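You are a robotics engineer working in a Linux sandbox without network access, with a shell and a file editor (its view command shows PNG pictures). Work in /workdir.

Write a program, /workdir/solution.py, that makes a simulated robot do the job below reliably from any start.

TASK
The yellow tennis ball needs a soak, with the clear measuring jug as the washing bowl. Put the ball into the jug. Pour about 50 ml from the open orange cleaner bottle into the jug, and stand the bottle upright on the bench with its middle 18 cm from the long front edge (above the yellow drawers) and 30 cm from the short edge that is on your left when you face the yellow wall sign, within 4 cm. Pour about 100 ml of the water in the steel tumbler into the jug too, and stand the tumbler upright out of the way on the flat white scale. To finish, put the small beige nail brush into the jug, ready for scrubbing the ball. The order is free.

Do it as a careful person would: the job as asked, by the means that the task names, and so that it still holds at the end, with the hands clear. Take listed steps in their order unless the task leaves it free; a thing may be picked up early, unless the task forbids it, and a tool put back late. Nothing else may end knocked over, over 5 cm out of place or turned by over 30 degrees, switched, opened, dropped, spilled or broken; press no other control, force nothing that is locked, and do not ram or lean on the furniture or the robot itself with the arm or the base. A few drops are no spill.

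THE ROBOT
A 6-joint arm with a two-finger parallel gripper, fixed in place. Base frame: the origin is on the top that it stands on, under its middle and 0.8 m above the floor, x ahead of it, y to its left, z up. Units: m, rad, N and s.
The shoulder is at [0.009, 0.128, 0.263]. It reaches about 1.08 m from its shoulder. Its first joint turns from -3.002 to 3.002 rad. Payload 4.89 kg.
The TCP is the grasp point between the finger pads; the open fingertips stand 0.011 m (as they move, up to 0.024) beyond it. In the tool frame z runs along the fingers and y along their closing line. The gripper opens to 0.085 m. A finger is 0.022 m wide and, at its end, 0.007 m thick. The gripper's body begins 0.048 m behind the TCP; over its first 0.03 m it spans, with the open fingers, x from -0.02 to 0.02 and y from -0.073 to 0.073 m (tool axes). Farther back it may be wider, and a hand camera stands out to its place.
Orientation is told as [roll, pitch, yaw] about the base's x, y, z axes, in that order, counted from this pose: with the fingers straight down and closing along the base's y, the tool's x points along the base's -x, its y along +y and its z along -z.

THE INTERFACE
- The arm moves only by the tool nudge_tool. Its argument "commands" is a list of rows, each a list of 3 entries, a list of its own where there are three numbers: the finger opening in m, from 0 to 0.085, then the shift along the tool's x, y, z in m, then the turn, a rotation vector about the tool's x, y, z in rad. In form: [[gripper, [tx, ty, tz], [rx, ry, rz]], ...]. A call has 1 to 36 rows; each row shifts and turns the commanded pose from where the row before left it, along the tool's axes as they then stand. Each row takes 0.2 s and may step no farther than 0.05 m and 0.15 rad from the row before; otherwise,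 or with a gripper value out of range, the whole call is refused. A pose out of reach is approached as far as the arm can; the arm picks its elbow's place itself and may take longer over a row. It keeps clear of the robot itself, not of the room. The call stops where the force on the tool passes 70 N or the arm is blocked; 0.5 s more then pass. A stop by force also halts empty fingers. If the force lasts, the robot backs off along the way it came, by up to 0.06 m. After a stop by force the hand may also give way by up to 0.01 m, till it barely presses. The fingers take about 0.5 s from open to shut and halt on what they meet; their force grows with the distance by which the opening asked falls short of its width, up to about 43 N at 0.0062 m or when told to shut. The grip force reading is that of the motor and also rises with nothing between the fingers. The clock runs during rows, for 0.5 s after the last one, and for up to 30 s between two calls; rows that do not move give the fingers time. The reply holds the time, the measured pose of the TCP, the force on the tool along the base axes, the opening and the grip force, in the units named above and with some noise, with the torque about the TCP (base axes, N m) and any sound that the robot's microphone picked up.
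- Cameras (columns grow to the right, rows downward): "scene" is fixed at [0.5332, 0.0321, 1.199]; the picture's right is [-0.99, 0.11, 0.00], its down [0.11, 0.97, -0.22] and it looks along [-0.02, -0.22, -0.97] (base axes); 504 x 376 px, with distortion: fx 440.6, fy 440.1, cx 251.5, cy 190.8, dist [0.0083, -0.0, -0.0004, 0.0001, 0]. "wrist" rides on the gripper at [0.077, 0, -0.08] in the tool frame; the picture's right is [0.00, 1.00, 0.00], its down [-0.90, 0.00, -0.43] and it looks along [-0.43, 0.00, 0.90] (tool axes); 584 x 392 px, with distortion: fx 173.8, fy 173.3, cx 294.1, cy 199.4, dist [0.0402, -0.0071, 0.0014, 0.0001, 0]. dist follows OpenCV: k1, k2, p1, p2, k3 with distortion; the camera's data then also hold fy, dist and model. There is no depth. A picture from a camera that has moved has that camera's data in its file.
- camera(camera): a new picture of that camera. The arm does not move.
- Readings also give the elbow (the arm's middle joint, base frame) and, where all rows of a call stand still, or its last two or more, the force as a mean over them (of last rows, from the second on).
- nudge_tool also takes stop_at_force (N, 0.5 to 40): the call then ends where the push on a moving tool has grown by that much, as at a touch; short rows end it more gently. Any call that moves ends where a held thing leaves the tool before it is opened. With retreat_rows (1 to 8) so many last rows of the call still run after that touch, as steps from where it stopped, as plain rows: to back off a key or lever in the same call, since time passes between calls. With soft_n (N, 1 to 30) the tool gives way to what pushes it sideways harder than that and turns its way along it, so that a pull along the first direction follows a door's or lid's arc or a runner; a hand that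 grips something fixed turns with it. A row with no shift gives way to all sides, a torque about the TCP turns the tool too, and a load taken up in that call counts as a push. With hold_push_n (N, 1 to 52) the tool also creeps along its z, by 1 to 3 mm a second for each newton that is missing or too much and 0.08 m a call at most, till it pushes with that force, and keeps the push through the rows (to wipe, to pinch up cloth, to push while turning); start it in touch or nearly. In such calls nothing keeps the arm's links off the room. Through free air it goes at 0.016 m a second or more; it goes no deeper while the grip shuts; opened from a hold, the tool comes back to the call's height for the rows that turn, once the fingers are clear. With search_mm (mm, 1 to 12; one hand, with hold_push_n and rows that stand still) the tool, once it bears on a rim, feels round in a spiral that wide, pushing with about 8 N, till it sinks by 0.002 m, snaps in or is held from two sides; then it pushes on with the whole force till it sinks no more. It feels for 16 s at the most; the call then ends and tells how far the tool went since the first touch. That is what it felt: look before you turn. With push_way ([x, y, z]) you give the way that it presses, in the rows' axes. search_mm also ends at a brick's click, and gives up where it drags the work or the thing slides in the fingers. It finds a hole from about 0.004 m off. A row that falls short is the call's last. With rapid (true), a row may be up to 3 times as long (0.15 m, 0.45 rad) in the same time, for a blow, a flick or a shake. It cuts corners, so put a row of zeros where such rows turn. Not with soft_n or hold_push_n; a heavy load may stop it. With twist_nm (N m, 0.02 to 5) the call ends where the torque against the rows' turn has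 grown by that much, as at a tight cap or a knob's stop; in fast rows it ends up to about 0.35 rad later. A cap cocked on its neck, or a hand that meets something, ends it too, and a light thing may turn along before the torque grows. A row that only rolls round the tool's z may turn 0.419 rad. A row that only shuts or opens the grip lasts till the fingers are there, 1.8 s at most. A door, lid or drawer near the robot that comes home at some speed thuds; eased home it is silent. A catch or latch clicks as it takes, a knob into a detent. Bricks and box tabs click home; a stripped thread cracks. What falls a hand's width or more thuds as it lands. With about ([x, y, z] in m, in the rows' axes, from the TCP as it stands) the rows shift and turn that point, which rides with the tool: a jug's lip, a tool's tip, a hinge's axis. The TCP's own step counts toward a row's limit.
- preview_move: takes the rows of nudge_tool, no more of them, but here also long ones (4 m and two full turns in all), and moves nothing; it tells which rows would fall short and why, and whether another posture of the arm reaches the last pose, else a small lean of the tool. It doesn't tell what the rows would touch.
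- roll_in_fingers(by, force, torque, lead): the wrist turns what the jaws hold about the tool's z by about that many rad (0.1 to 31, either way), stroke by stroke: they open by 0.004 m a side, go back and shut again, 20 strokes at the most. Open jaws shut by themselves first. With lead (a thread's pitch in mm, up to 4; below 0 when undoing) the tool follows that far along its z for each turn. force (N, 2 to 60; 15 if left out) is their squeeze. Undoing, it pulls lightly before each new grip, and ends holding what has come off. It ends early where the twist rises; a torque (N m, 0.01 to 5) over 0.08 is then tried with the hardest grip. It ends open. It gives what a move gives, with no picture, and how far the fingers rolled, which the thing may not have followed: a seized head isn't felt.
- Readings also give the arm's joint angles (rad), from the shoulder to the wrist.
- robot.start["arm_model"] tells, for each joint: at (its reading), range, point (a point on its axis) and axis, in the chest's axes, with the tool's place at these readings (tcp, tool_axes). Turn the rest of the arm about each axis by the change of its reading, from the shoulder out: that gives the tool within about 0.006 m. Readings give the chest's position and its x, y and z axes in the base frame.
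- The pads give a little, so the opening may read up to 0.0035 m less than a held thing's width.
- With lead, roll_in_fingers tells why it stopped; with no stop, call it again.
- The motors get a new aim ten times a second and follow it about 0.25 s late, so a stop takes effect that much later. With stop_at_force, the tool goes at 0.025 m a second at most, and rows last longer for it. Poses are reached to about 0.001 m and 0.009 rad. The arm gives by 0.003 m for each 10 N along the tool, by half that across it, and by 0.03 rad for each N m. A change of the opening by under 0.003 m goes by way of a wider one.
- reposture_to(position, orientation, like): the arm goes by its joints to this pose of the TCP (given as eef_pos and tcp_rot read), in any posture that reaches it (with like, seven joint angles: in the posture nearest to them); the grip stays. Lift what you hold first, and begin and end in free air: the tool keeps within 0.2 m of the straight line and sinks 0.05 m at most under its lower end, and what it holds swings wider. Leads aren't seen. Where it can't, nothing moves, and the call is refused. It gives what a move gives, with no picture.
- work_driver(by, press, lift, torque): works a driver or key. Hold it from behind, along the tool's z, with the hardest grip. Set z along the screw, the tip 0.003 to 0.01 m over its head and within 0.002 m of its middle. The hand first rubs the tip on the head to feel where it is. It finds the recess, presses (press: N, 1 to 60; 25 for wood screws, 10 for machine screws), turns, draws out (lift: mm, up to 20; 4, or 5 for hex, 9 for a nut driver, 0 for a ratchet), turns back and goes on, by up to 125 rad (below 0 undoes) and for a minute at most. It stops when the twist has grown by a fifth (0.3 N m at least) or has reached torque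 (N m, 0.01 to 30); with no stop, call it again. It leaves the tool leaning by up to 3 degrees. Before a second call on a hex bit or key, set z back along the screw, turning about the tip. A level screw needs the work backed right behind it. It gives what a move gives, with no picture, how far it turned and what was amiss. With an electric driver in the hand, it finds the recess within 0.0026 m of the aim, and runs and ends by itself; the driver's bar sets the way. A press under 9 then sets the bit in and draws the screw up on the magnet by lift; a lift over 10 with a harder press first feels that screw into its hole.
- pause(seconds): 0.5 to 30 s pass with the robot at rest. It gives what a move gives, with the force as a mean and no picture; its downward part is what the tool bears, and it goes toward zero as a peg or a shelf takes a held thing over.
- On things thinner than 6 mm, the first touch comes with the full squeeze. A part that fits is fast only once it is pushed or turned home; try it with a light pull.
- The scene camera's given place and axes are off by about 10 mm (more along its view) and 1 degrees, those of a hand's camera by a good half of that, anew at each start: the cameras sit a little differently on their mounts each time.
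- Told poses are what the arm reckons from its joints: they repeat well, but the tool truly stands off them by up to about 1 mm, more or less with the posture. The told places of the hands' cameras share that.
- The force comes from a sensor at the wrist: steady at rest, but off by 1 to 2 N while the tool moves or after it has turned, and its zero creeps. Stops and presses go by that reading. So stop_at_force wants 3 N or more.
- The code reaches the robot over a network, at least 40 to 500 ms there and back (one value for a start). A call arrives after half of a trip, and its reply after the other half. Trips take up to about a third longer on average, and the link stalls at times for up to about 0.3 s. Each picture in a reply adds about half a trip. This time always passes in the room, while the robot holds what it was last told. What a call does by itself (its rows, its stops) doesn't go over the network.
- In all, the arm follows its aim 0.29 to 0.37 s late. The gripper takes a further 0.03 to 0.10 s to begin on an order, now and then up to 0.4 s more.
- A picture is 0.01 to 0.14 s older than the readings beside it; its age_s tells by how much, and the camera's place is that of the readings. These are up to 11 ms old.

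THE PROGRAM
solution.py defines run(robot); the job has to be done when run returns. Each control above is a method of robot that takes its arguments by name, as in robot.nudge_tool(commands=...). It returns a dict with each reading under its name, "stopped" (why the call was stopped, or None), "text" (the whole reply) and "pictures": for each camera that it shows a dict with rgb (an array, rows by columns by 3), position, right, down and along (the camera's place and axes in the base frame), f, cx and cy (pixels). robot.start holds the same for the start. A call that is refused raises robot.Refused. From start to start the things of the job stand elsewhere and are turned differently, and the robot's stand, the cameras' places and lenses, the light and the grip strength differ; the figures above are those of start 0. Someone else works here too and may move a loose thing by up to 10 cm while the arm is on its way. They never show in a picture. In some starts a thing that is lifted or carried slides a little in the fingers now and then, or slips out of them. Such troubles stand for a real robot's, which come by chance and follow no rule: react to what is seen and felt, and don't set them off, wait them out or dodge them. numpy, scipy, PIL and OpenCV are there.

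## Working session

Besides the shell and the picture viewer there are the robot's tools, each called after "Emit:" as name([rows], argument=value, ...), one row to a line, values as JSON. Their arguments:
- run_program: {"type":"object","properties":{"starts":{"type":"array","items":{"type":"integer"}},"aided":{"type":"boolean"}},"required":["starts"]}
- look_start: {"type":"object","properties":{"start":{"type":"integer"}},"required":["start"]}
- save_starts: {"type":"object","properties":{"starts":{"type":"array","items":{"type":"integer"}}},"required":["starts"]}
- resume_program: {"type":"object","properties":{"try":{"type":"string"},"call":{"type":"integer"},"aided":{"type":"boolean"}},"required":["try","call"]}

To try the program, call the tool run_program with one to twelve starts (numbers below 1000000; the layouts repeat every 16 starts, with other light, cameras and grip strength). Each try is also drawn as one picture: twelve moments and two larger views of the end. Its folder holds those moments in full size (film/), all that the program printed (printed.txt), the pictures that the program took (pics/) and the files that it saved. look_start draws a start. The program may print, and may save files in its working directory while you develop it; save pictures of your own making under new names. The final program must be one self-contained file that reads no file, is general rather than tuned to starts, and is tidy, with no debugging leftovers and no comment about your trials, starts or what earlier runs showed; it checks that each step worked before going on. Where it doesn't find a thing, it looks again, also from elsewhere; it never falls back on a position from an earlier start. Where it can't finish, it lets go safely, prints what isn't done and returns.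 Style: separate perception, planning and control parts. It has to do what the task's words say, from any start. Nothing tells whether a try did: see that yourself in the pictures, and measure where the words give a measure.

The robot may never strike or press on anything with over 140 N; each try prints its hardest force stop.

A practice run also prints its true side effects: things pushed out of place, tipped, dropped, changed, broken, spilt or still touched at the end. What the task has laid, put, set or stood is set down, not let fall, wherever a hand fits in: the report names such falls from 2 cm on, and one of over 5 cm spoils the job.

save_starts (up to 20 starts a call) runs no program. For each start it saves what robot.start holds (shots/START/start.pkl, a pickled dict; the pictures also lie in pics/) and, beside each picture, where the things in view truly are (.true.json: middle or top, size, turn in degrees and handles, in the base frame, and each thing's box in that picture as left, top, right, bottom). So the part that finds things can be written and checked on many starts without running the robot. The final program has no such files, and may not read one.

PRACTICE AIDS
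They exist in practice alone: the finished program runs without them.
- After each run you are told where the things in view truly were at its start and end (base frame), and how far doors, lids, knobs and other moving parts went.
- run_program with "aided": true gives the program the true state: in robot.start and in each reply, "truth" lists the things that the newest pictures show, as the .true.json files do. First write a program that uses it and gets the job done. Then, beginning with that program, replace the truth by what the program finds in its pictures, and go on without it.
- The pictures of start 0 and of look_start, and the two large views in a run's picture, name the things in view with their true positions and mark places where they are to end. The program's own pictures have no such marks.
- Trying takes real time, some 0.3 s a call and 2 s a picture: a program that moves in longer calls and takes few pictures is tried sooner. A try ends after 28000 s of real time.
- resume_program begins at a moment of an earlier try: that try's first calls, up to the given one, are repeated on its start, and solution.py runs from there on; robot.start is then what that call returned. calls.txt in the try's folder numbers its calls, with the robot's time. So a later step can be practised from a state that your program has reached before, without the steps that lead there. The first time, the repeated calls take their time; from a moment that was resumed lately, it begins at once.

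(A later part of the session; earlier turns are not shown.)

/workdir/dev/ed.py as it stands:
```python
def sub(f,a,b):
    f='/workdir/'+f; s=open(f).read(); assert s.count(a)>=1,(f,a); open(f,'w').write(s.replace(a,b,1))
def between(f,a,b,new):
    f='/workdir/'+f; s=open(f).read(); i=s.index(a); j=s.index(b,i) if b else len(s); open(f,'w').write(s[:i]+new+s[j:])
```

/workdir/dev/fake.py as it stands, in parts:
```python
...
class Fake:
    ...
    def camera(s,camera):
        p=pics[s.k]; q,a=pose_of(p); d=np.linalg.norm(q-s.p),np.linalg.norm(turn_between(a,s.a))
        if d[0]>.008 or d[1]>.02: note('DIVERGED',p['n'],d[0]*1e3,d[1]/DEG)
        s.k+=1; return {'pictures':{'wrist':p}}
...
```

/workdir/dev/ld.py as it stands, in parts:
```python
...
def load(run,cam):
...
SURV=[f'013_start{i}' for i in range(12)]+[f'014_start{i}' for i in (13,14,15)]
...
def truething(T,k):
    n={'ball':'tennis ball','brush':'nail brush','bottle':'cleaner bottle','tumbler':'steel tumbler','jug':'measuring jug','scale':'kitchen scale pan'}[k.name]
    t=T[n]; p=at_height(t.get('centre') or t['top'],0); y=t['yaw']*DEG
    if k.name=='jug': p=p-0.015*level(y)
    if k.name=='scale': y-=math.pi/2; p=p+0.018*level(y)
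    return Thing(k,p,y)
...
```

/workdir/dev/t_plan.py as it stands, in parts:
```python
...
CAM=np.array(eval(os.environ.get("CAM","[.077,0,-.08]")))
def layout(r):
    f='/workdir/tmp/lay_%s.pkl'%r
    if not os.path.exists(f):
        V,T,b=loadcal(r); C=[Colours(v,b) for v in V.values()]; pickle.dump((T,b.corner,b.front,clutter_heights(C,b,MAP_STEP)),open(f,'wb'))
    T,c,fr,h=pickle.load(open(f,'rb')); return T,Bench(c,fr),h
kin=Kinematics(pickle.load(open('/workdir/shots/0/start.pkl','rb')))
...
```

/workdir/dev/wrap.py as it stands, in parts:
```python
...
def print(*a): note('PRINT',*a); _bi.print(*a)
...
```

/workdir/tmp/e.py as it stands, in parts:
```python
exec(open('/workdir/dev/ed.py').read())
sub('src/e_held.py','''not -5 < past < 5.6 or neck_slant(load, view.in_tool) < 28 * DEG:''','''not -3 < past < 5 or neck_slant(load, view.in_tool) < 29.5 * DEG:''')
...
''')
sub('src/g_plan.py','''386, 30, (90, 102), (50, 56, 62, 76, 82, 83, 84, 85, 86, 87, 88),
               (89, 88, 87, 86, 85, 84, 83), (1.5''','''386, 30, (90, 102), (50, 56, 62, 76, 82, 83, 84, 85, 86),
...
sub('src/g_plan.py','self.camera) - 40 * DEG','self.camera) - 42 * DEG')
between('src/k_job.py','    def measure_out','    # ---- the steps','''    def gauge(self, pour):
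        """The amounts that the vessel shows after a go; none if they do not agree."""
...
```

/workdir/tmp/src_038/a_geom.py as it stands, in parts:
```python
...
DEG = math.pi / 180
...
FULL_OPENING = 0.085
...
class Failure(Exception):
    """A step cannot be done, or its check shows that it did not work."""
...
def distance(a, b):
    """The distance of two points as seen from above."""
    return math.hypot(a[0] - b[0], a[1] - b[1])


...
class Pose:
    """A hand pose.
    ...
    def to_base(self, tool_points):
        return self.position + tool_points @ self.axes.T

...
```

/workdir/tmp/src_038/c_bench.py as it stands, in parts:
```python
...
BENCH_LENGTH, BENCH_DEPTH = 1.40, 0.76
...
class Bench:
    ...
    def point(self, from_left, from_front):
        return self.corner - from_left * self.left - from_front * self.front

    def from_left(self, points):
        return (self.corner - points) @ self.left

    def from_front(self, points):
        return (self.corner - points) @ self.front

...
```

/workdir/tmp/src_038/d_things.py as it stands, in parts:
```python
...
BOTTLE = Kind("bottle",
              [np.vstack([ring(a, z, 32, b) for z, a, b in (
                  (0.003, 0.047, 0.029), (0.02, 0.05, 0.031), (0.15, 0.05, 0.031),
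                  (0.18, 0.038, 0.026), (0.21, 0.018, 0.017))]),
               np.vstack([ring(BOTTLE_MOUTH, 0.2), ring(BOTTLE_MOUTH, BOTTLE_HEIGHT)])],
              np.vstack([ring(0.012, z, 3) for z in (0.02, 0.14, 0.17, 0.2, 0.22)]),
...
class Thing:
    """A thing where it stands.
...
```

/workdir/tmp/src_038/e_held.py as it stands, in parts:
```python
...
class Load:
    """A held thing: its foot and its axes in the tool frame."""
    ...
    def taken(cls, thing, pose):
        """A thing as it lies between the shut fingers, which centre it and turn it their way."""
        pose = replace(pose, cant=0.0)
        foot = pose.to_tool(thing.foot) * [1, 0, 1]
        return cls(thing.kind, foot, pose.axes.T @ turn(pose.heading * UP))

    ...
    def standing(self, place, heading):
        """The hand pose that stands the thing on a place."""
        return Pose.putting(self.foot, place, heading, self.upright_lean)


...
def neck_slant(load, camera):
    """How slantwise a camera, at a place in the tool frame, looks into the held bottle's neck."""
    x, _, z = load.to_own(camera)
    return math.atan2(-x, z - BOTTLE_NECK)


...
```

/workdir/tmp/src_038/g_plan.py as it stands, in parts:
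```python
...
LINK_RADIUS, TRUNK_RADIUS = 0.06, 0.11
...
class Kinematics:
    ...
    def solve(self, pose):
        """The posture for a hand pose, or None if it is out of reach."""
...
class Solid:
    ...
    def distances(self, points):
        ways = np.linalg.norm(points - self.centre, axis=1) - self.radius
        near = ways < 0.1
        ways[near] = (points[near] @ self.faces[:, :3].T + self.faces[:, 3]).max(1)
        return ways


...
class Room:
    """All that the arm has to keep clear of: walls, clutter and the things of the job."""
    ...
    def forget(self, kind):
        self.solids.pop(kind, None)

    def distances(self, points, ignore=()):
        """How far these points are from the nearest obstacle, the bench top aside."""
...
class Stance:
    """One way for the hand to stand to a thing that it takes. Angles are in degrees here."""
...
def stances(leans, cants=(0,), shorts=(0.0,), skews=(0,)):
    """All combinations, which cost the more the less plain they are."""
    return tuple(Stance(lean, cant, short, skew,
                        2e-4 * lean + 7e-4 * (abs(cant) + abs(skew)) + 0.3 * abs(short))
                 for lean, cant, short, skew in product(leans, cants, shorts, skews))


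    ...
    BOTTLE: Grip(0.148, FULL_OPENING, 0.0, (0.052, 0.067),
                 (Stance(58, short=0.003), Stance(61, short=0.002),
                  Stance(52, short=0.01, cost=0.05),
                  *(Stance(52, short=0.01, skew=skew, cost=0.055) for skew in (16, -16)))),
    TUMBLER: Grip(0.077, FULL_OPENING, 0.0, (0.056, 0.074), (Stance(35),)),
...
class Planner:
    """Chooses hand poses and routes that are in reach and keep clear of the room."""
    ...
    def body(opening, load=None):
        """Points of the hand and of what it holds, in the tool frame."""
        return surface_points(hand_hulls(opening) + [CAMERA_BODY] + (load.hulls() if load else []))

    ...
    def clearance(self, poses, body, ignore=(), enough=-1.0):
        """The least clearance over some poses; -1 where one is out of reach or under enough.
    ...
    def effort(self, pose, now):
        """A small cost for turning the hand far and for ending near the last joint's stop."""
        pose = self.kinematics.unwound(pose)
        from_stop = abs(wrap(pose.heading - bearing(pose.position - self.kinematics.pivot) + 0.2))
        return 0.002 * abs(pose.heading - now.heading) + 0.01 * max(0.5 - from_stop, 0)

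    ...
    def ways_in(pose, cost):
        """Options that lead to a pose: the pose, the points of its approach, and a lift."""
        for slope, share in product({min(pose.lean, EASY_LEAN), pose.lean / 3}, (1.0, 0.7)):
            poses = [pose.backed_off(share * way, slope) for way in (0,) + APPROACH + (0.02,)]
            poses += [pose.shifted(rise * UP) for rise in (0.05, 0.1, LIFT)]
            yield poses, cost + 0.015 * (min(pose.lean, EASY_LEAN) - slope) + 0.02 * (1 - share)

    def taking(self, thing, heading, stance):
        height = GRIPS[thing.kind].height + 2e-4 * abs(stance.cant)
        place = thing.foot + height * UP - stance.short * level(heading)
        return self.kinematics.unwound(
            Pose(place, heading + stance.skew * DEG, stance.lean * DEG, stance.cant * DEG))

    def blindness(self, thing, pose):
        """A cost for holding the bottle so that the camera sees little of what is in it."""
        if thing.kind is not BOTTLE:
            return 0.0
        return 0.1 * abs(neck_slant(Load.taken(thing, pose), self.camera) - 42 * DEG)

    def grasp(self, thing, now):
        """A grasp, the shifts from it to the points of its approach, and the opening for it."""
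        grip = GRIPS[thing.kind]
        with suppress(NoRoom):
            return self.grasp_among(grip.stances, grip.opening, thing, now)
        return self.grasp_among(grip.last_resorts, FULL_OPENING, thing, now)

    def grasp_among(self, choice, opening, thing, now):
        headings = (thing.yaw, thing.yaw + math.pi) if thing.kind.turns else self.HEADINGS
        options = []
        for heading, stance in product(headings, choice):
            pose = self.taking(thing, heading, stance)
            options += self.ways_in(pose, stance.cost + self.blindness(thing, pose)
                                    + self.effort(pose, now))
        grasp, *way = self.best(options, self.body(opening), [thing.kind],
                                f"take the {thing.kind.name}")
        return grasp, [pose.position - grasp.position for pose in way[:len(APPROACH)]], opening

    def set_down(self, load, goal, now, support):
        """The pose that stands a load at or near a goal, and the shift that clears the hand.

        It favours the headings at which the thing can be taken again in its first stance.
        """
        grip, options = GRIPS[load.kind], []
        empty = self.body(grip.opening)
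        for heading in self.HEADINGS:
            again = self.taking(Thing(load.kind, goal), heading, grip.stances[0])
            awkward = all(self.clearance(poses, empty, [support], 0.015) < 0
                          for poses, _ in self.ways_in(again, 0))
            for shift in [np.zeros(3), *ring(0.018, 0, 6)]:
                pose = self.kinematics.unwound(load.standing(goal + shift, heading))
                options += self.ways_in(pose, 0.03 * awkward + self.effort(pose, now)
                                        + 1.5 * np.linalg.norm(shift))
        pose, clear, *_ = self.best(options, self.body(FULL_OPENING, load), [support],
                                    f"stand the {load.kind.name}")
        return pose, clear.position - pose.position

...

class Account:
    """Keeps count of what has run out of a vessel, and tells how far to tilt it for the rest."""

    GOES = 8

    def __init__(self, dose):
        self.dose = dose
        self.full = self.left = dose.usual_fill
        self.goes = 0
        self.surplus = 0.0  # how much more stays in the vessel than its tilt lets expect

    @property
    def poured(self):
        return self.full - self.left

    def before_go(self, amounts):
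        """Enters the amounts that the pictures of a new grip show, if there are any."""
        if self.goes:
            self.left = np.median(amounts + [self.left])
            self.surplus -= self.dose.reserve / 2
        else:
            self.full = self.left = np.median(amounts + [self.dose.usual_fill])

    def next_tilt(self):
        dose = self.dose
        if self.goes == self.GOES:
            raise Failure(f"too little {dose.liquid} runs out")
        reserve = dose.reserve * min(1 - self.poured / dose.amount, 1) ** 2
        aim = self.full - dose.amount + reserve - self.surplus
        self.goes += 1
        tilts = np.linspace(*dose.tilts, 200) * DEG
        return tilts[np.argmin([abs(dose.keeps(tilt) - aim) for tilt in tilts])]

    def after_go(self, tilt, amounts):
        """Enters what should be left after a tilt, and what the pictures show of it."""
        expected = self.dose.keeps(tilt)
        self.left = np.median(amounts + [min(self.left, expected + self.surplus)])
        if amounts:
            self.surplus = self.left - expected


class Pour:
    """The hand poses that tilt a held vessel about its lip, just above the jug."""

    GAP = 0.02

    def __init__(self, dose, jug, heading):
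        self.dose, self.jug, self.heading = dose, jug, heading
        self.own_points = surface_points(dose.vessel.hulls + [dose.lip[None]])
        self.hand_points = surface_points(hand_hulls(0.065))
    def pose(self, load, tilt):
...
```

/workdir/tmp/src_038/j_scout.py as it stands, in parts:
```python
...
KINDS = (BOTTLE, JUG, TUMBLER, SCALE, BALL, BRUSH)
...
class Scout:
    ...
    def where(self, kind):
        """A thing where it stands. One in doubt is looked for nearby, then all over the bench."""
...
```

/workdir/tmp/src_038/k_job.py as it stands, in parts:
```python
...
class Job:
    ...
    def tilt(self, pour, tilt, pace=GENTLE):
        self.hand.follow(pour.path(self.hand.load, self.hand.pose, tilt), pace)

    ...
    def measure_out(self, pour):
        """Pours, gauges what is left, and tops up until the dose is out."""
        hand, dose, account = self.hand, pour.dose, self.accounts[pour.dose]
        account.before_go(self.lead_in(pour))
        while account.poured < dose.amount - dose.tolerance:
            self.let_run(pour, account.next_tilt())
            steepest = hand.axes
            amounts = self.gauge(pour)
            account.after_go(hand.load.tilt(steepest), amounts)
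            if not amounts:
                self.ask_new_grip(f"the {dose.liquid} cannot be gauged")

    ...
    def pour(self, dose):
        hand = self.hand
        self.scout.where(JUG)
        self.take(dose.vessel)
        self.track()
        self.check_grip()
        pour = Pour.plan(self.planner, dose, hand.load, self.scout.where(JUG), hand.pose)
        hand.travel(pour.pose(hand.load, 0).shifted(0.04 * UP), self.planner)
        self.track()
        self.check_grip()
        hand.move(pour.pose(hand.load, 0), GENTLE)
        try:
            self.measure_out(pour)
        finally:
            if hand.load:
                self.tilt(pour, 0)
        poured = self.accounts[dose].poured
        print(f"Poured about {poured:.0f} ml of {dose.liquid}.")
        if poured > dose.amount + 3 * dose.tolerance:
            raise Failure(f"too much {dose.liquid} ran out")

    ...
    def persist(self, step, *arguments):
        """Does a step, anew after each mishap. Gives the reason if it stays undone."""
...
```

```bash
cd /workdir && cat src/j_scout.py
```

```text
# ======================================================================================
# The job: looking around
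# ======================================================================================

KINDS = (BOTTLE, JUG, TUMBLER, SCALE, BALL, BRUSH)
LEAST_MATCH = 0.25
SAME_PLACE = 0.008
# Camera spots: along the bench from the arm, inward from the front edge, and high.
SURVEY_SPOTS = ((0.25, 0.48, 0.5), (0.52, 0.5, 0.55), (0.78, 0.42, 0.48), (0.85, 0.17, 0.45),
                (0.75, -0.1, 0.48), (0.55, 0.18, 0.55), (0.5, -0.14, 0.5), (0.25, -0.1, 0.5),
                (0.27, 0.18, 0.47))


class Scout:
    """Takes the hand's camera round, and keeps track of where everything is."""

    def __init__(self, hand):
        self.hand, self.kinematics = hand, hand.kinematics
        self.bench = self.room = self.planner = None
        self.things = {}  # where each thing was last known to be
        self.in_doubt = set(KINDS)
        self.false_alarms = Counter()  # how often each was doubted, and found where it had been

    def survey(self):
        """Finds the bench, the camera's mount, the things and the clutter."""
        views, front, offset = self._first_look()
        left = np.cross(front, UP)
        self.bench = Bench(offset * front + (BENCH_LENGTH - 0.1) * left, front)
        self._map(np.full(self.bench.cells(MAP_STEP).shape[:2], TALLEST_CLUTTER / 1.1), views[0])
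        for shift in (np.zeros(3), 0.07 * left + 0.04 * UP, 0.07 * front - 0.05 * left):
            views += self._tour(shift)
            try:
                rough = find_bench(views, front, offset)
                calibrate_mount(self.hand.camera, views, rough)
                self.bench = find_bench(views, rough.front, rough.corner @ rough.front)
                break
            except Failure as failure:
                print(f"Looking again, since {failure}.")
        else:
            raise Failure("the bench could not be measured")
        colours = [Colours(view, self.bench) for view in views]
        for kind in KINDS:
            self._search(kind, colours)
        self._map(clutter_heights(colours, self.bench, MAP_STEP), views[0])

    def _first_look(self):
        """Views from high above the start, turning until the front edge is in sight."""
        hand = self.hand
        views = [hand.look()]
        wrist = -self.kinematics.hand_length * UP
        place, heading = at_height(hand.pose.to_base(wrist), 0.68), hand.pose.heading
        for spin in (0, 0.8, 1.6, 2.4):
            hand.move(Pose.putting(wrist, place, heading + spin, CAMERA_PITCH), FREE, pivot=wrist)
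            views.append(hand.look())
            with suppress(Failure):
                return views, *find_front_edge(views)
        raise Failure("the bench's front edge is not in sight")

    def _map(self, heights, view):
        self.room = Room(self.bench, heights, self.things.values())
        self.planner = Planner(self.kinematics, self.room, view.in_tool)

    def _tour(self, shift):
        """Views of the whole bench."""
        bench, pivot = self.bench, self.kinematics.pivot
        spots = [bench.point(bench.from_left(pivot) - along, inward) + z * UP + shift
                 for along, inward, z in SURVEY_SPOTS]
        cells = bench.cells(0.05).reshape(-1, 3)
        reach = np.linalg.norm((cells - pivot)[:, :2], axis=1)
        return list(self._views(spots, cells[(reach > 0.15) & (reach < 1.25)]))

    def _views(self, spots, targets):
        """Views of the target points from those of the camera spots that are in reach."""
        hand = self.hand
        view = hand.look()
        for spot in spots:
            with suppress(NoRoom, Blocked):
                hand.travel(self.planner.look(spot, targets, view, hand.pose, hand.load),
                            self.planner)
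                yield hand.look()

    def _search(self, kind, colours):
        if not colours:
            return
        thing = find_thing(kind, colours, self.bench.cells(0.01))
        scale = self.things.get(SCALE)
        if kind in GRIPS and scale and (np.abs(scale.to_own(thing.foot)[:2]) < 0.08).all():
            thing = Finder(kind, colours).refine(
                replace(thing, foot=at_height(thing.foot, SCALE_SIZE[2])))
        if (thing.match or 0) > LEAST_MATCH:
            self.note(thing)

    def note(self, thing):
        self.things[thing.kind] = thing
        self.in_doubt.discard(thing.kind)
        self.room.note(thing)

    def lose(self, kind, place):
        """Notes that a thing has left the hand somewhere above a place."""
        self.things[kind] = Thing(kind, at_height(place, 0))
        self.in_doubt.add(kind)

    def where(self, kind):
        """A thing where it stands. One in doubt is looked for nearby, then all over the bench."""
        if kind not in self.in_doubt:
            return self.things[kind]
        last = self.things.get(kind)
        for attempt in range(0 if last else 1, 3):
            if attempt == 0:
                targets = np.vstack([ring(0.15, z, 8) for z in (0, 0.1)])
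                views = self._views(last.foot + ring(0.15, 0.47, 5), last.foot + targets)
            else:
                views = self._tour(0.06 * level(attempt * math.pi))
            self._search(kind, [Colours(view, self.bench) for view in views])
            if kind not in self.in_doubt:
                if last and distance(last.foot, self.things[kind].foot) < SAME_PLACE:
                    self.false_alarms[kind] += 1
                return self.things[kind]
        raise Failure(f"the {kind.name} is not to be seen")

    def watch(self, kind, view=None):
        """Follows a thing by a new picture, and tells whether enough of it is in sight for that.

        It is a mishap if it is not where it was.
        """
        thing = self.things[kind]
        finder = Finder(kind, [Colours(view or self.hand.look(), self.bench)],
                        filled_jug_likeness if kind is JUG else None)
        seen = finder.refine(thing)
        if seen.match is None:
            return False
        rival = finder.search(thing.foot + grid((-0.12, -0.12), (0.12, 0.12), 0.01), 1)
        leeway = 1 + self.false_alarms[kind]
        if (seen.match < max(kind.faintest, 0.6 * (rival.match or 0)) / leeway
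                or distance(seen.foot, thing.foot) > SAME_PLACE * leeway):
            self.in_doubt.add(kind)
            raise Mishap(f"the {kind.name} does not show where it was")
        self.note(replace(seen, foot=(thing.foot + seen.foot) / 2,
                          yaw=thing.yaw + (seen.yaw - thing.yaw) / 3))
        return True

    def visit(self, kind, height):
        """Looks at a thing from above, or from beside that where a load would hide it."""
        foot, hand = self.where(kind).foot, self.hand
        spots = sorted(foot + ring(0.18 if hand.load else 0.06, height + 0.05, 6),
                       key=lambda spot: distance(spot, hand.position))
        spots = spots if hand.load else [foot + height * UP] + spots
        for view in self._views(spots, foot + ring(0.1, 0.05, 12)):
            if self.watch(kind, view):
                return Colours(view, self.bench)
        raise NoRoom(f"there is no room to look at the {kind.name}")

    def shows_in_jug(self, likeness, z):
        colours = self.visit(JUG, 0.4)
        return area_in_jug(self.things[JUG], colours, likeness, z) > 6e-4
```

```bash
cd /workdir && cat > tmp/t_why.py <<'E'
import sys
src=open('/workdir/dev/fake.py').read().split("try: job.persist(job.pour")[0]
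exec(src)
P=job.planner; t=job.scout.where(BOTTLE); body=P.body(FULL_OPENING)
print(P.camera.round(4), t.foot.round(3), t.yaw/DEG)
for st in [Stance(58,short=.003),Stance(61,short=.002),Stance(64,short=.002),Stance(58,short=.007),Stance(61,short=.006)]:
    for hd in (t.yaw,t.yaw+math.pi):
        p=P.taking(t,hd,st)
        print(st.lean,st.short,'%4.0f'%(p.heading/DEG),'slant %.1f'%(neck_slant(Load.taken(t,p),P.camera)/DEG),'effort %.4f'%P.effort(p,job.hand.pose),[round(1000*P.clearance(ps,body,[BOTTLE])) for ps,c in P.ways_in(p,0)])
E
time python3 tmp/t_why.py 038_start121; cat tmp/fake_038_start121.txt | grep -E "track|ACCOUNT|ran|grasp" | cut -c1-120 | sed -n 1,75p
```

```text
[ 0.0867 -0.0023 -0.0867] [ 0.599 -0.079  0.   ] 89.2074211111121
58 0.003   89 slant 31.2 effort 0.0067 [25, 25, 25, 25]
58 0.003  269 slant 31.2 effort 0.0004 [33, 33, 33, 33]
61 0.002   89 slant 36.2 effort 0.0067 [23, 23, 23, 23]
61 0.002  269 slant 36.2 effort 0.0004 [-1000, -1000, -1000, -1000]
64 0.002   89 slant 41.7 effort 0.0067 [20, 20, 20, 20]
64 0.002  269 slant 41.7 effort 0.0004 [-1000, -1000, -1000, -1000]
58 0.007   89 slant 34.4 effort 0.0067 [24, 24, 24, 24]
58 0.007  269 slant 34.4 effort 0.0004 [33, 33, 33, 33]
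61 0.006   89 slant 39.1 effort 0.0067 [22, 22, 22, 22]
61 0.006  269 slant 39.1 effort 0.0004 [33, 33, 33, 33]
 29.0 c23 #11 grasp bottle [269.2  58.    0. ] [  0.   3. 148.]
 43.0 c34 #16 track lean 58.0 tilt 0.3 [ -4.6   1.6 147.2] None 
 47.0 c37 #17 track lean 57.5 tilt 0.3 [ -5.4   1.5 147.3] None 
 50.0 c39 #18 track lean 57.8 tilt 0.1 [ -4.8   1.5 147.3] None 
 54.0 c42 #19 track lean 57.5 tilt 49.5 [ -4.4   1.4 147.4] None 
 56.0 c44 #20 track lean 57.2 tilt 55.8 [ -4.4   1.4 147.5] None 
 58.0 c46 #21 track lean 57.2 tilt 61.7 [ -4.    1.4 147.5] None 
 61.0 c48 #22 track lean 57.6 tilt 76.5 [ -3.3   1.3 147.4] None 
 63.0 c50 #23 track lean 57.5 tilt 81.8 [ -3.5   1.3 147.4] 394 
 65.0 c52 #24 track lean 57.5 tilt 83.1 [ -3.4   1.3 147.4] 391 
 68.0 c54 #25 track lean 57.6 tilt 84.1 [ -3.2   1.3 147.4] 393 
 70.0 c56 #26 track lean 57.6 tilt 85.1 [ -3.2   1.3 147.4] 390 
 72.0 c58 #27 track lean 57.5 tilt 85.7 [ -3.3   1.3 147.4] 391 
 72.0 c58 #27 ACCOUNT cleaner [393.5 391.3 393.1 389.8 390.7] full 391 left 391
 75.0 c60 #28 track lean 57.4 tilt 85.8 [ -3.4   1.3 147.4] 392 
 78.0 c63 #29 track lean 57.4 tilt 93.4 [ -3.4   1.3 147.4] None 
 81.0 c65 #30 track lean 57.5 tilt 93.6 [ -3.1   1.3 147.3] None 
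 83.0 c67 #31 track lean 57.3 tilt 93.4 [ -3.4   1.3 147.4] None 
 86.0 c69 #32 track lean 57.2 tilt 93.3 [ -3.7   1.3 147.4] None 
 88.0 c71 #33 track lean 57.2 tilt 93.3 [ -3.6   1.3 147.4] None 
 92.0 c73 #34 track lean 57.2 tilt 93.2 [ -3.7   1.3 147.4] None 
 92.0 c73 #34 ran 270 aim 93.62 got 93.23
 95.0 c76 #35 track lean 57.3 tilt 78.3 [ -3.4   1.3 147.4] None 
 98.0 c78 #36 track lean 57.3 tilt 82.7 [ -3.4   1.3 147.5] 401 
100.0 c80 #37 track lean 57.3 tilt 84.1 [ -3.3   1.3 147.4] 390 
102.0 c82 #38 track lean 57.3 tilt 84.7 [ -3.3   1.3 147.4] 384 
104.0 c84 #39 track lean 57.3 tilt 86.1 [ -3.3   1.3 147.4] 383 
106.0 c86 #40 track lean 57.2 tilt 87.0 [ -3.4   1.3 147.4] 375 
106.0 c86 #40 ACCOUNT cleaner [400.5 390.5 383.7 383.1 375.3] tilt 93.29 left 383 surplus 3.5 poured 7.65
109.0 c88 #41 track lean 57.3 tilt 86.2 [ -3.3   1.3 147.4] 375 
112.0 c91 #42 track lean 57.4 tilt 94.3 [ -3.    1.3 147.3] None 
114.0 c93 #43 track lean 57.1 tilt 94.0 [ -3.5   1.3 147.4] None 
117.0 c95 #44 track lean 57.2 tilt 94.1 [ -3.4   1.3 147.4] None 
119.0 c97 #45 track lean 57.3 tilt 94.2 [ -3.3   1.3 147.4] None 
122.0 c99 #46 track lean 57.2 tilt 94.1 [ -3.3   1.3 147.3] None 
124.0 c101 #47 track lean 57.3 tilt 94.2 [ -3.3   1.3 147.3] None 
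124.0 c101 #47 ran 270 aim 94.10 got 94.16
128.0 c104 #48 track lean 57.3 tilt 77.9 [ -3.2   1.3 147.4] None 
130.0 c106 #49 track lean 57.2 tilt 83.0 [ -3.3   1.3 147.4] 378 
132.0 c108 #50 track lean 57.1 tilt 83.6 [ -3.4   1.3 147.4] 383 
134.0 c110 #51 track lean 57.1 tilt 85.3 [ -3.4   1.3 147.4] 372 
137.0 c112 #52 track lean 57.1 tilt 86.0 [ -3.3   1.3 147.4] 374 
139.0 c114 #53 track lean 57.1 tilt 87.0 [ -3.3   1.3 147.4] 373 
139.0 c114 #53 ACCOUNT cleaner [377.8 382.5 371.7 373.9 373.5] tilt 94.01 left 374 surplus 12 poured 17.3
141.0 c116 #54 track lean 57.2 tilt 86.7 [ -3.1   1.3 147.3] 367 
144.0 c119 #55 track lean 56.8 tilt 94.4 [ -3.7   1.3 147.3] None 
147.0 c121 #56 track lean 57.0 tilt 94.6 [ -3.5   1.3 147.3] None 
149.0 c123 #57 track lean 56.9 tilt 94.5 [ -3.6   1.3 147.3] None 
151.0 c125 #58 track lean 56.8 tilt 94.5 [ -3.7   1.3 147.3] None 
154.0 c127 #59 track lean 56.8 tilt 94.5 [ -3.7   1.3 147.3] None 
156.0 c129 #60 track lean 56.9 tilt 94.5 [ -3.5   1.3 147.3] None 
156.0 c129 #60 ran 270 aim 94.82 got 94.54
160.0 c132 #61 track lean 57.1 tilt 78.2 [ -3.2   1.3 147.3] None 
162.0 c134 #62 track lean 57.1 tilt 83.0 [ -3.2   1.3 147.3] 360 
164.0 c136 #63 track lean 57.0 tilt 83.7 [ -3.3   1.4 147.3] 364 
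166.0 c138 #64 track lean 57.1 tilt 85.1 [ -3.2   1.3 147.3] 371 
168.0 c140 #65 track lean 57.1 tilt 85.9 [ -3.2   1.3 147.3] 364 
170.0 c142 #66 track lean 57.0 tilt 87.0 [ -3.2   1.3 147.3] 358 
170.0 c142 #66 ACCOUNT cleaner [359.6 363.7 371.1 364.1 358. ] tilt 94.66 left 362 surplus 16.2 poured 29.3
172.0 c144 #67 track lean 57.0 tilt 87.4 [ -3.2   1.3 147.3] 354 
176.0 c147 #68 track lean 56.7 tilt 95.1 [ -3.6   1.3 147.3] None 
178.0 c149 #69 track lean 56.7 tilt 95.1 [ -3.6   1.3 147.3] None 
180.0 c151 #70 track lean 56.8 tilt 95.2 [ -3.5   1.3 147.3] None 
182.0 c153 #71 track lean 56.7 tilt 95.1 [ -3.5   1.3 147.3] None 
185.0 c155 #72 track lean 56.7 tilt 95.1 [ -3.6   1.3 147.3] None 
187.0 c157 #73 track lean 56.5 tilt 94.9 [ -3.8   1.3 147.3] None 
187.0 c157 #73 ran 270 aim 95.31 got 94.91
190.0 c160 #74 track lean 56.8 tilt 78.3 [ -3.4   1.3 147.3] None 
193.0 c162 #75 track lean 56.8 tilt 83.0 [ -3.4   1.3 147.3] None 
195.0 c164 #76 track lean 56.8 tilt 84.0 [ -3.4   1.3 147.3] None 
197.0 c166 #77 track lean 56.7 tilt 84.9 [ -3.6   1.3 147.3] None 
199.0 c168 #78 track lean 56.4 tilt 85.7 [ -4.    1.3 147.3] None 
202.0 c170 #79 track lean 56.5 tilt 87.1 [ -3.8   1.3 147.3] None 
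205.0 c173 #80 track lean 56.8 tilt 78.6 [ -3.3   1.3 147.3] None 
207.0 c175 #81 track lean 56.8 tilt 82.9 [ -3.3   1.3 147.3] None 
real	0m13.757s
user	0m13.772s
sys	0m0.728s
```

```bash
cd /workdir && cat > tmp/t_u.py <<'E'
import pickle,glob,numpy as np,sys
for f in sorted(glob.glob('/workdir/tmp/se_03[48]_*.pkl')):
    c,out=pickle.load(open(f,'rb'))
    for k,g in enumerate(out):
        if len(g)<8: continue
        x=[-(q['load'][0]@q['load'][1])*1e3 for q in g]
        print(f[-7:-4],k,'l%.0f h%4.0f'%(g[0]['lean'],g[0]['head']),'g0',x[0].round(1),'g9',x[min(9,len(g)-1)].round(1),' '.join('%.0f:%.1f'%(q['tilt'],g[0]['lean']-q['up']) for q in g[1:12]))
E
python3 tmp/t_u.py
```

```text
112 1 l58 h -57 g0 [ -5.4   0.2 148.7] g9 [-5.300e+00  1.000e-01  1.487e+02] 1:-0.1 0:-0.1 49:0.0 56:-0.0 62:-0.1 76:-0.1 82:-0.1 83:-0.1 84:-0.1 85:-0.1 86:-0.1
113 0 l58 h -78 g0 [ -3.8   0.3 148.3] g9 [ -2.3   0.3 153.7] 0:0.0 2:2.1 50:2.2 57:2.0 62:2.0 76:2.1 82:2.0 83:2.1 84:2.0 85:2.1 86:2.1
114 0 l62 h 215 g0 [ -3.    1.8 147.2] g9 [ -2.7   1.2 147.6] 0:0.0 0:0.1 45:5.2 56:5.2 62:5.2 76:5.2 82:5.2 83:5.2 84:5.2 85:5.3 86:5.3
115 0 l61 h 196 g0 [ -2.9   0.6 148. ] g9 [ -2.1   0.6 151.9] 0:0.1 1:0.1 47:2.9 56:2.9 62:2.8 76:2.7 82:2.7 83:2.8 84:2.8 85:2.8 86:2.8
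116 0 l61 h 197 g0 [ -3.6   0.3 147.7] g9 [ -0.8   0.6 155. ] 1:0.4 3:3.7 48:5.8 56:6.0 62:5.9 76:5.8 82:5.7 83:5.6 84:5.7 85:5.7 86:5.8
116 1 l61 h -60 g0 [ -2.3   0.6 147.4] g9 [ -2.4   0.6 147.3] 0:-0.0 0:-0.1 50:0.0 56:-0.0 62:-0.1 76:-0.0 82:-0.0 83:-0.0 84:-0.1 85:-0.1 86:-0.1
117 0 l58 h -63 g0 [ -5.    1.3 148. ] g9 [ -4.    0.6 148.8] 0:0.2 0:0.1 45:4.2 52:8.2 62:8.1 76:8.3 82:8.3 83:8.3 84:8.3 85:8.3 86:8.4
117 1 l58 h -55 g0 [ -4.1   0.4 148.3] g9 [ -4.3   0.4 148.4] 1:0.2 0:-0.0 49:0.2 56:0.2 62:0.2 76:0.4 82:0.4 83:0.4 84:0.4 85:0.4 86:0.4
118 0 l61 h 209 g0 [ -1.7   2.1 143.8] g9 [ -1.3   1.2 144.5] 0:-0.3 0:0.2 44:6.9 56:6.7 63:6.5 76:6.3 82:6.4 83:6.4 84:6.5 85:6.5 86:6.6
118 1 l61 h -48 g0 [ -1.9   0.4 144.1] g9 [ -1.6   0.4 144.1] 0:0.1 0:0.2 50:0.2 56:0.1 62:0.1 76:0.0 82:-0.1 83:-0.2 84:-0.1 85:-0.2 86:-0.2
119 0 l58 h 184 g0 [-4.100e+00  1.000e-01  1.487e+02] g9 [ -4.2   0.2 148.9] 0:0.2 1:-0.1 50:0.1 56:0.1 62:-0.1 76:0.0 82:-0.0 83:-0.0 84:-0.1 85:-0.1 86:-0.1
120 0 l58 h 106 g0 [ -4.8   0.7 146.2] g9 [ -4.7   0.7 146.3] 1:-0.1 1:-0.1 49:0.1 56:0.1 62:0.0 76:0.0 82:0.1 83:0.1 84:0.1 85:0.1 86:0.1
121 0 l58 h -89 g0 [ -5.1   1.4 147.7] g9 [ -4.    1.1 148. ] 0:0.7 0:0.4 49:0.7 56:1.0 62:1.0 76:0.6 82:0.7 83:0.7 84:0.6 85:0.6 86:0.8
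121 1 l58 h 269 g0 [ -5.8   1.6 147.5] g9 [ -4.9   1.2 148. ] 1:0.6 1:0.2 47:2.8 55:3.7 62:3.4 76:3.6 82:3.7 83:3.8 84:3.9 85:3.8 86:3.9
121 2 l58 h -88 g0 [ -4.9   1.9 147.6] g9 [ -4.6   1.1 148.4] 1:0.9 1:0.4 45:4.9 56:4.5 62:4.2 76:4.4 82:4.6 83:4.7 84:5.0 85:5.0 86:5.0
121 3 l58 h 269 g0 [ -5.6   1.7 147.7] g9 [ -4.4   1.3 148.2] 1:0.7 0:0.4 47:3.6 56:3.5 62:3.5 76:3.5 82:3.6 83:3.7 84:3.7 85:3.8 86:4.0
122 0 l58 h 268 g0 [ -4.9   0.5 148.2] g9 [ -4.8   0.4 148.4] 0:-0.1 0:-0.1 49:0.0 56:-0.0 62:-0.2 76:-0.1 82:-0.1 83:-0.1 84:-0.1 85:-0.1 86:-0.1
123 0 l61 h 102 g0 [ -2.7   1.  147.3] g9 [ -4.2   1.5 148.1] 0:0.0 0:0.1 49:1.4 56:2.0 61:2.5 75:3.1 82:3.2 82:3.3 84:3.3
123 1 l58 h -49 g0 [ -5.9   1.8 147.6] g9 [ -5.2   1.4 147.7] 0:-0.1 0:-0.1 49:1.2 56:1.4 62:1.5 76:1.5 82:1.5 83:1.6 84:1.6 85:1.6 86:1.7
```

```bash
cd /workdir && cat > tmp/ed1.py <<'E'
exec(open('/workdir/dev/ed.py').read())
g='src/g_plan.py'
sub(g,"""                 (Stance(58, short=0.003), Stance(61, short=0.002),
""","""                 (Stance(58, short=0.003), Stance(61, short=0.002), Stance(64, short=0.002),
""")
between(g,"    def blindness(self","    def grasp(self",'''    def cost_of(self, stance, kind):
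        """What a stance costs; the bottle is best held so that the camera sees well into it."""
        if kind is not BOTTLE:
            return stance.cost
        thing = Thing(kind, np.zeros(3))
        slant = neck_slant(Load.taken(thing, self.taking(thing, 0.0, stance)), self.camera)
        return stance.cost + np.interp(slant / DEG, (30, 39, 43, 45, 52), (0.04, 0.005, 0, 0, 0.03))

''')
sub(g,"""            options += self.ways_in(pose, stance.cost + self.blindness(thing, pose)
                                    + self.effort(pose, now))
""","""            options += self.ways_in(pose, self.cost_of(stance, thing.kind) + self.effort(pose, now))
""")
sub(g,"can be taken again in its first stance.","can be taken again in its best stance.")
sub(g,"""        empty = self.body(grip.opening)
""","""        empty = self.body(grip.opening)
        stance = min(grip.stances, key=partial(self.cost_of, kind=load.kind))
""")
sub(g,"heading, grip.stances[0])","heading, stance)")
between(g,"class Account:","class Pour:",'''class Account:
    """Keeps count of what has run out of a vessel, and tells how far to tilt it for the rest."""

    GOES = 8

    def __init__(self, dose):
        self.dose = dose
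        self.full = self.left = self.aim = dose.usual_fill
        self.gauged = False  # whether the pictures have shown what is left
        self.goes = 0
        self.surplus = 0.0  # how much more stays in the vessel than its tilt lets expect

    @property
    def poured(self):
        return self.full - self.left

    @property
    def is_short(self):
        """Whether another go is due. A small shortfall is made up only where it is gauged."""
        return self.poured < self.dose.amount - self.dose.tolerance * (1 if self.gauged else 2)

    def before_go(self, amounts):
        """Enters the amounts that the pictures of a new grip show, if there are any."""
        self.gauged = bool(amounts)
        self.left = np.median(amounts + [self.left])
        if self.goes:
            self.surplus = self.surplus - self.dose.reserve / 2 if amounts else 0.0
        else:
            self.full = self.left

    def next_tilt(self):
        dose = self.dose
        if self.goes == self.GOES:
            raise Failure(f"too little {dose.liquid} runs out")
        self.goes += 1
        reserve = dose.reserve * min(1 - self.poured / dose.amount, 1) ** 2
        self.aim = self.full - dose.amount + reserve
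        tilts = np.linspace(*dose.tilts, 200) * DEG
        return tilts[np.argmin([abs(dose.keeps(tilt) + self.surplus - self.aim) for tilt in tilts])]

    def after_go(self, tilt, amounts):
        """Enters what the pictures show after a tilt. Without them, the go has met its aim."""
        self.gauged = bool(amounts)
        expected = self.dose.keeps(tilt)
        if amounts:
            self.left = np.median(amounts + [min(self.left, expected + self.surplus)])
            self.surplus = self.left - expected
        else:
            self.left = min(self.aim, expected + self.surplus)


''')
k='src/k_job.py'
sub(k,"while account.poured < dose.amount - dose.tolerance:","while account.is_short:")
sub(k,'''        poured = self.accounts[dose].poured
        print(f"Poured about {poured:.0f} ml of {dose.liquid}.")
        if poured > dose.amount + 3 * dose.tolerance:
''','''        account = self.accounts[dose]
        print(f"Poured about {account.poured:.0f} ml of {dose.liquid}, as "
              + ("gauged." if account.gauged else "reckoned from the tilt alone."))
        if account.poured > dose.amount + 3 * dose.tolerance:
''')
E
python3 tmp/ed1.py; awk 'length>100' src/*.py; grep -n "class Thing" -A12 src/d_things.py; grep -n "blindness" src/*.py dev/*.py | head
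```

```text
109:class Thing:
110-    """A thing where it stands.
111-
112-    The match is the contrast along its outline, or None where too little of that is in sight.
113-    """
114-    kind: Kind
115-    foot: np.ndarray
116-    yaw: float = 0.0
117-    match: float = None
118-
119-    def to_base(self, own_points):
120-        return self.foot + own_points @ turn(self.yaw * UP).T
121-
```

```bash
cd /workdir && nproc; for c in "[.087,-.002,-.086]" "[.077,0,-.08]" "[.08,0,-.07]" "[.069,0,-.088]"; do (CAM=$c python3 dev/t_plan.py > "tmp/pl_$c.txt" 2>&1 &) ; done; sleep 100; for f in tmp/pl_\[*; do echo $f; cut -c1-58 "$f"; grep -c FAIL "$f"; done
```

```text
2
tmp/pl_[.069,0,-.088].txt
t0 |bo 270 58 0 3 c33 p270 0.34 s 60 c47 0.34 |tu  90 35 0
t1 |bo 102 58 0 3 c26 p100 0.34 s340 c21 0.34 |tu 320 35 0
t2 |bo 215 58 0 3 c24 p230 0.34 s 70 c59 0.34 |tu  90 35 0
t3 |bo 192 58 0 3 c16 p250 0.34 s 60 c43 0.34 |tu 150 35 0
t4 |bo 197 58 0 3 c21 p260 0.34 s 60 c50 0.34 |tu 240 35 0
t5 |bo 298 58 0 3 c41 p300 0.34 s 60 c46 0.34 |tu  70 35 0
t6 |bo 211 58 0 3 c24 p260 0.34 s 60 c44 0.34 |tu 230 35 0
t7 |bo 183 58 0 3 c24 p250 0.34 s 60 c46 0.34 |tu 110 35 0
t8 |bo 302 52 0 10 c41 p300 0.34 s 70 c58 0.34 |tu 210 35 
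t9 |bo  90 58 0 3 c40 p 90 0.34 s 60 c49 0.34 |tu 160 35 0
10 |bo 270 58 0 3 c33 p270 0.34 s 70 c56 0.34 |tu 100 35 0
11 |bo 104 58 0 3 c12 p100 0.34 s 60 c43 0.34 |tu  90 35 0
13 |bo 270 58 0 3 c21 p270 0.34 s 60 c46 0.34 |tu 240 35 0
14 |bo 270 58 0 3 c33 p270 0.34 s 70 c56 0.34 |tu 240 35 0
0
tmp/pl_[.077,0,-.08].txt
t0 |bo 270 58 0 3 c33 p270 0.34 s 60 c47 0.34 |tu  90 35 0
t1 |bo 282 61 0 2 c20 p310 0.34 s100 c11 0.34 |tu 150 35 0
t2 |bo 215 61 0 2 c17 p240 0.34 s 70 c59 0.34 |tu  90 35 0
t3 |bo 192 61 0 2 c16 p270 0.34 s 60 c47 0.34 |tu 150 35 0
t4 |bo 197 61 0 2 c17 p270 0.34 s 60 c48 0.34 |tu 240 35 0
t5 |bo 298 61 0 2 c32 p300 0.34 s 60 c46 0.34 |tu  70 35 0
t6 |bo 211 61 0 2 c17 p270 0.34 s 60 c44 0.34 |tu 230 35 0
t7 |bo 183 61 0 2 c17 p100 0.34 s 60 c42 0.34 |tu 110 35 0
t8 |bo 106 61 0 2 c-1 p110 0.34 s 70 c59 0.34 |tu 210 35 0
t9 |bo  90 61 0 2 c41 p 90 0.34 s 60 c46 0.34 |tu 160 35 0
10 |bo 270 58 0 3 c33 p270 0.34 s 70 c56 0.34 |tu 100 35 0
11 |bo 104 61 0 2 c12 p100 0.34 s 60 c43 0.34 |tu  90 35 0
13 |bo 270 58 0 3 c21 p270 0.34 s 60 c46 0.34 |tu 240 35 0
14 |bo 270 58 0 3 c33 p270 0.34 s 70 c56 0.34 |tu 240 35 0
0
tmp/pl_[.08,0,-.07].txt
t0 |bo 270 58 0 3 c33 p270 0.34 s 60 c47 0.34 |tu  90 35 0
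t1 |bo 282 64 0 2 c20 p350 0.34 s120 c 6 0.31 |tu 150 35 0
t2 |bo 215 64 0 2 c10 p240 0.34 s 70 c58 0.34 |tu  90 35 0
t3 |bo 192 64 0 2 c10 p270 0.34 s 60 c36 0.34 |tu 150 35 0
t4 |bo 197 64 0 2 c10 p270 0.34 s 60 c45 0.34 |tu 240 35 0
t5 |bo 298 61 0 2 c32 p300 0.34 s 60 c46 0.34 |tu  70 35 0
t6 |bo 211 64 0 2 c10 p270 0.34 s 60 c44 0.34 |tu 230 35 0
t7 |bo 183 61 0 2 c17 p100 0.34 s 60 c42 0.34 |tu 110 35 0
t8 |bo 106 64 0 2 c-2 p110 0.34 s 70 c58 0.34 |tu 210 35 0
t9 |bo  90 64 0 2 c39 p 90 0.34 s 60 c43 0.34 |tu 160 35 0
10 |bo 270 58 0 3 c33 p270 0.34 s 70 c56 0.34 |tu 100 35 0
11 |bo 104 64 0 2 c12 p100 0.34 s 60 c44 0.34 |tu  90 35 0
13 |bo  90 64 0 2 c 6 p 90 0.34 s 60 c65 0.34 |tu 240 35 0
14 |bo 270 58 0 3 c33 p270 0.34 s 70 c56 0.34 |tu 240 35 0
0
tmp/pl_[.087,-.002,-.086].txt
t0 |bo 270 58 0 3 c33 p270 0.34 s 60 c47 0.34 |tu  90 35 0
t1 |bo 282 64 0 2 c20 p350 0.34 s120 c 6 0.31 |tu 150 35 0
t2 |bo 215 61 0 2 c17 p240 0.34 s 70 c59 0.34 |tu  90 35 0
t3 |bo 192 61 0 2 c16 p270 0.34 s 60 c47 0.34 |tu 150 35 0
t4 |bo 197 61 0 2 c17 p270 0.34 s 60 c48 0.34 |tu 240 35 0
t5 |bo 298 61 0 2 c32 p300 0.34 s 60 c46 0.34 |tu  70 35 0
t6 |bo 211 61 0 2 c17 p270 0.34 s 60 c44 0.34 |tu 230 35 0
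t7 |bo 183 61 0 2 c17 p100 0.34 s 60 c42 0.34 |tu 110 35 0
t8 |bo 106 64 0 2 c-2 p110 0.34 s 70 c58 0.34 |tu 210 35 0
t9 |bo  90 64 0 2 c39 p 90 0.34 s 60 c43 0.34 |tu 160 35 0
10 |bo 270 58 0 3 c33 p270 0.34 s 70 c56 0.34 |tu 100 35 0
11 |bo 104 64 0 2 c12 p100 0.34 s 60 c44 0.34 |tu  90 35 0
13 |bo  90 64 0 2 c 6 p 90 0.34 s 60 c65 0.34 |tu 240 35 0
14 |bo 270 58 0 3 c33 p270 0.34 s 70 c56 0.34 |tu 240 35 0
0
```

```bash
cd /workdir && cat > tmp/ed2.py <<'E'
exec(open('/workdir/dev/ed.py').read())
g='src/g_plan.py'
sub(g,"        return stance.cost + np.interp(slant / DEG, (30, 39, 43, 45, 52), (0.04, 0.005, 0, 0, 0.03))",
"        return max(stance.cost, np.interp(slant / DEG, (30, 39, 44, 52), (0.04, 0.005, 0, 0.03)))")
sub(g,"Stance(52, short=0.01, cost=0.05),","Stance(52, short=0.01, cost=0.055),")
sub(g,"skew=skew, cost=0.055)","skew=skew, cost=0.06)")
E
python3 tmp/ed2.py; cat > tmp/t_lim.py <<'E'
exec(open('/workdir/dev/t_plan.py').read().split("if __name__")[0])
def parts(P,pose,body,ignore=()):
    po=kin.solve(pose); pts=pose.to_base(body); dl=P.room.distances(po.links); db=P.room.distances(pts,ignore)
    return 'body %.0f at %s links %.0f at #%d %s low %.0f trunk %.0f elbow %.0f %.0f'%(1e3*db.min(),body[db.argmin()].round(3),1e3*(dl.min()-LINK_RADIUS),dl.argmin(),po.links[dl.argmin()].round(2),1e3*(po.links[:,2].min()-LINK_RADIUS),1e3*(spatial.distance.cdist(pts,po.trunk).min()-TRUNK_RADIUS+.015),150*(po.joints[2]-.3),500*(2.74-po.joints[2]))
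for i in (1,2,8,12):
    r=SURV[i]; T,b,h=layout(r); th={k:truething(T,k) for k in KINDS}; room=Room(b,h,th.values()); P=Planner(kin,room,CAM); now=Pose(np.array([.3,0,.45]),math.pi,0.4)
    t=th[BOTTLE]; g,ap,op=P.grasp(t,now); print(r,'grasp',(g.angles/DEG).round(),parts(P,g,P.body(.085),[BOTTLE]))
    L=Load.taken(t,g); room.forget(BOTTLE); d,cl=P.set_down(L,b.point(.3,.18),g,None); print('   down',(d.angles/DEG).round(),parts(P,d,P.body(.085,L)), {k.name:t.foot[:2].round(2) for k,t in th.items()})
E
CAM="[.08,0,-.07]" python3 tmp/t_lim.py; python3 dev/kin.py 2>/dev/null | head -5
```

```text
013_start1 grasp [282.  64.   0.] body 20 at [-0.014 -0.072 -0.057] links 30 at #27 [0.44 0.51 0.21] low 155 trunk 307 elbow 169 656
   down [120.  64.   0.] body 47 at [-0.003 -0.072 -0.057] links 6 at #1 [0.78 0.31 0.28] low 155 trunk 356 elbow 47 1062 {'bottle': array([0.47, 0.38]), 'jug': array([0.58, 0.51]), 'tumbler': array([0.23, 0.24]), 'scale': array([ 0.64, -0.07]), 'ball': array([0.41, 0.5 ]), 'brush': array([0.31, 0.44])}
013_start2 grasp [215.  64.   0.] body 22 at [-0.014 -0.066 -0.072] links 10 at #27 [0.66 0.01 0.21] low 155 trunk 278 elbow 177 629
   down [70. 64.  0.] body 58 at [ 0.014 -0.069 -0.094] links 64 at #27 [ 0.88 -0.17  0.21] low 155 trunk 366 elbow 101 883 {'bottle': array([ 0.54, -0.07]), 'jug': array([ 0.72, -0.05]), 'tumbler': array([0.37, 0.02]), 'scale': array([ 0.35, -0.5 ]), 'ball': array([0.58, 0.04]), 'brush': array([ 0.42, -0.1 ])}
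013_start8 grasp [302.  52.   0.] body 41 at [0.011 0.042 0.011] links 48 at #15 [0.46 0.05 0.27] low 173 trunk 259 elbow 318 162
   down [70. 52.  0.] body 58 at [-0.014 -0.072 -0.057] links 72 at #27 [ 0.88 -0.16  0.24] low 182 trunk 375 elbow 101 884 {'bottle': array([ 0.55, -0.09]), 'jug': array([ 0.72, -0.05]), 'tumbler': array([ 0.44, -0.05]), 'scale': array([ 0.35, -0.5 ]), 'ball': array([0.54, 0.1 ]), 'brush': array([0.26, 0.05])}
014_start13 grasp [90. 64.  0.] body 6 at [-0.014 -0.066 -0.072] links 22 at #27 [ 0.6  -0.22  0.21] low 155 trunk 286 elbow 206 534
   down [60. 64.  0.] body 60 at [-0.132  0.017  0.021] links 65 at #16 [ 0.62 -0.27  0.3 ] low 155 trunk 373 elbow 92 912 {'bottle': array([ 0.6 , -0.08]), 'jug': array([ 0.76, -0.03]), 'tumbler': array([ 0.3 , -0.11]), 'scale': array([ 0.4, -0.5]), 'ball': array([0.6 , 0.06]), 'brush': array([0.43, 0.08])}
```

```bash
cd /workdir && cat >> tmp/t_lim.py <<'E'
r=SURV[1]; T,b,h=layout(r); th={k:truething(T,k) for k in KINDS}; room=Room(b,h,th.values()); P=Planner(kin,room,CAM)
p=np.array([[.78,.31,.28]]); print('goal',b.point(.3,.18),'along',b.from_left(p),'back',BENCH_DEPTH-.02-b.from_front(p),'d',room.distances(p))
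t=th[BOTTLE]; room.forget(BOTTLE)
for lean in (58,61,64):
    L=Load.taken(t,P.taking(t,t.yaw+math.pi,Stance(lean,short=.002))); body=P.body(.085,L)
    print(lean,[(int(round(hd/DEG)),round(1e3*c)) for hd in P.HEADINGS for c in [P.clearance([L.standing(b.point(.3,.18),hd)],body)] if c>-.02])
E
CAM="[.08,0,-.07]" python3 tmp/t_lim.py | tail -4
```

```text
goal [0.7198347  0.65902352 0.        ] along [0.50425361] back [0.27065981] d [0.06742556]
58 [(0, -3), (10, -9), (20, -12), (60, -10), (70, -7), (80, -4), (90, 8), (100, 5), (110, 4), (120, 21), (340, 21), (350, 6)]
61 [(0, -18), (70, -20), (80, -16), (90, -7), (100, -3), (110, -6), (120, 12), (340, 6), (350, -9)]
64 [(100, -9), (110, -16), (120, 4)]
```

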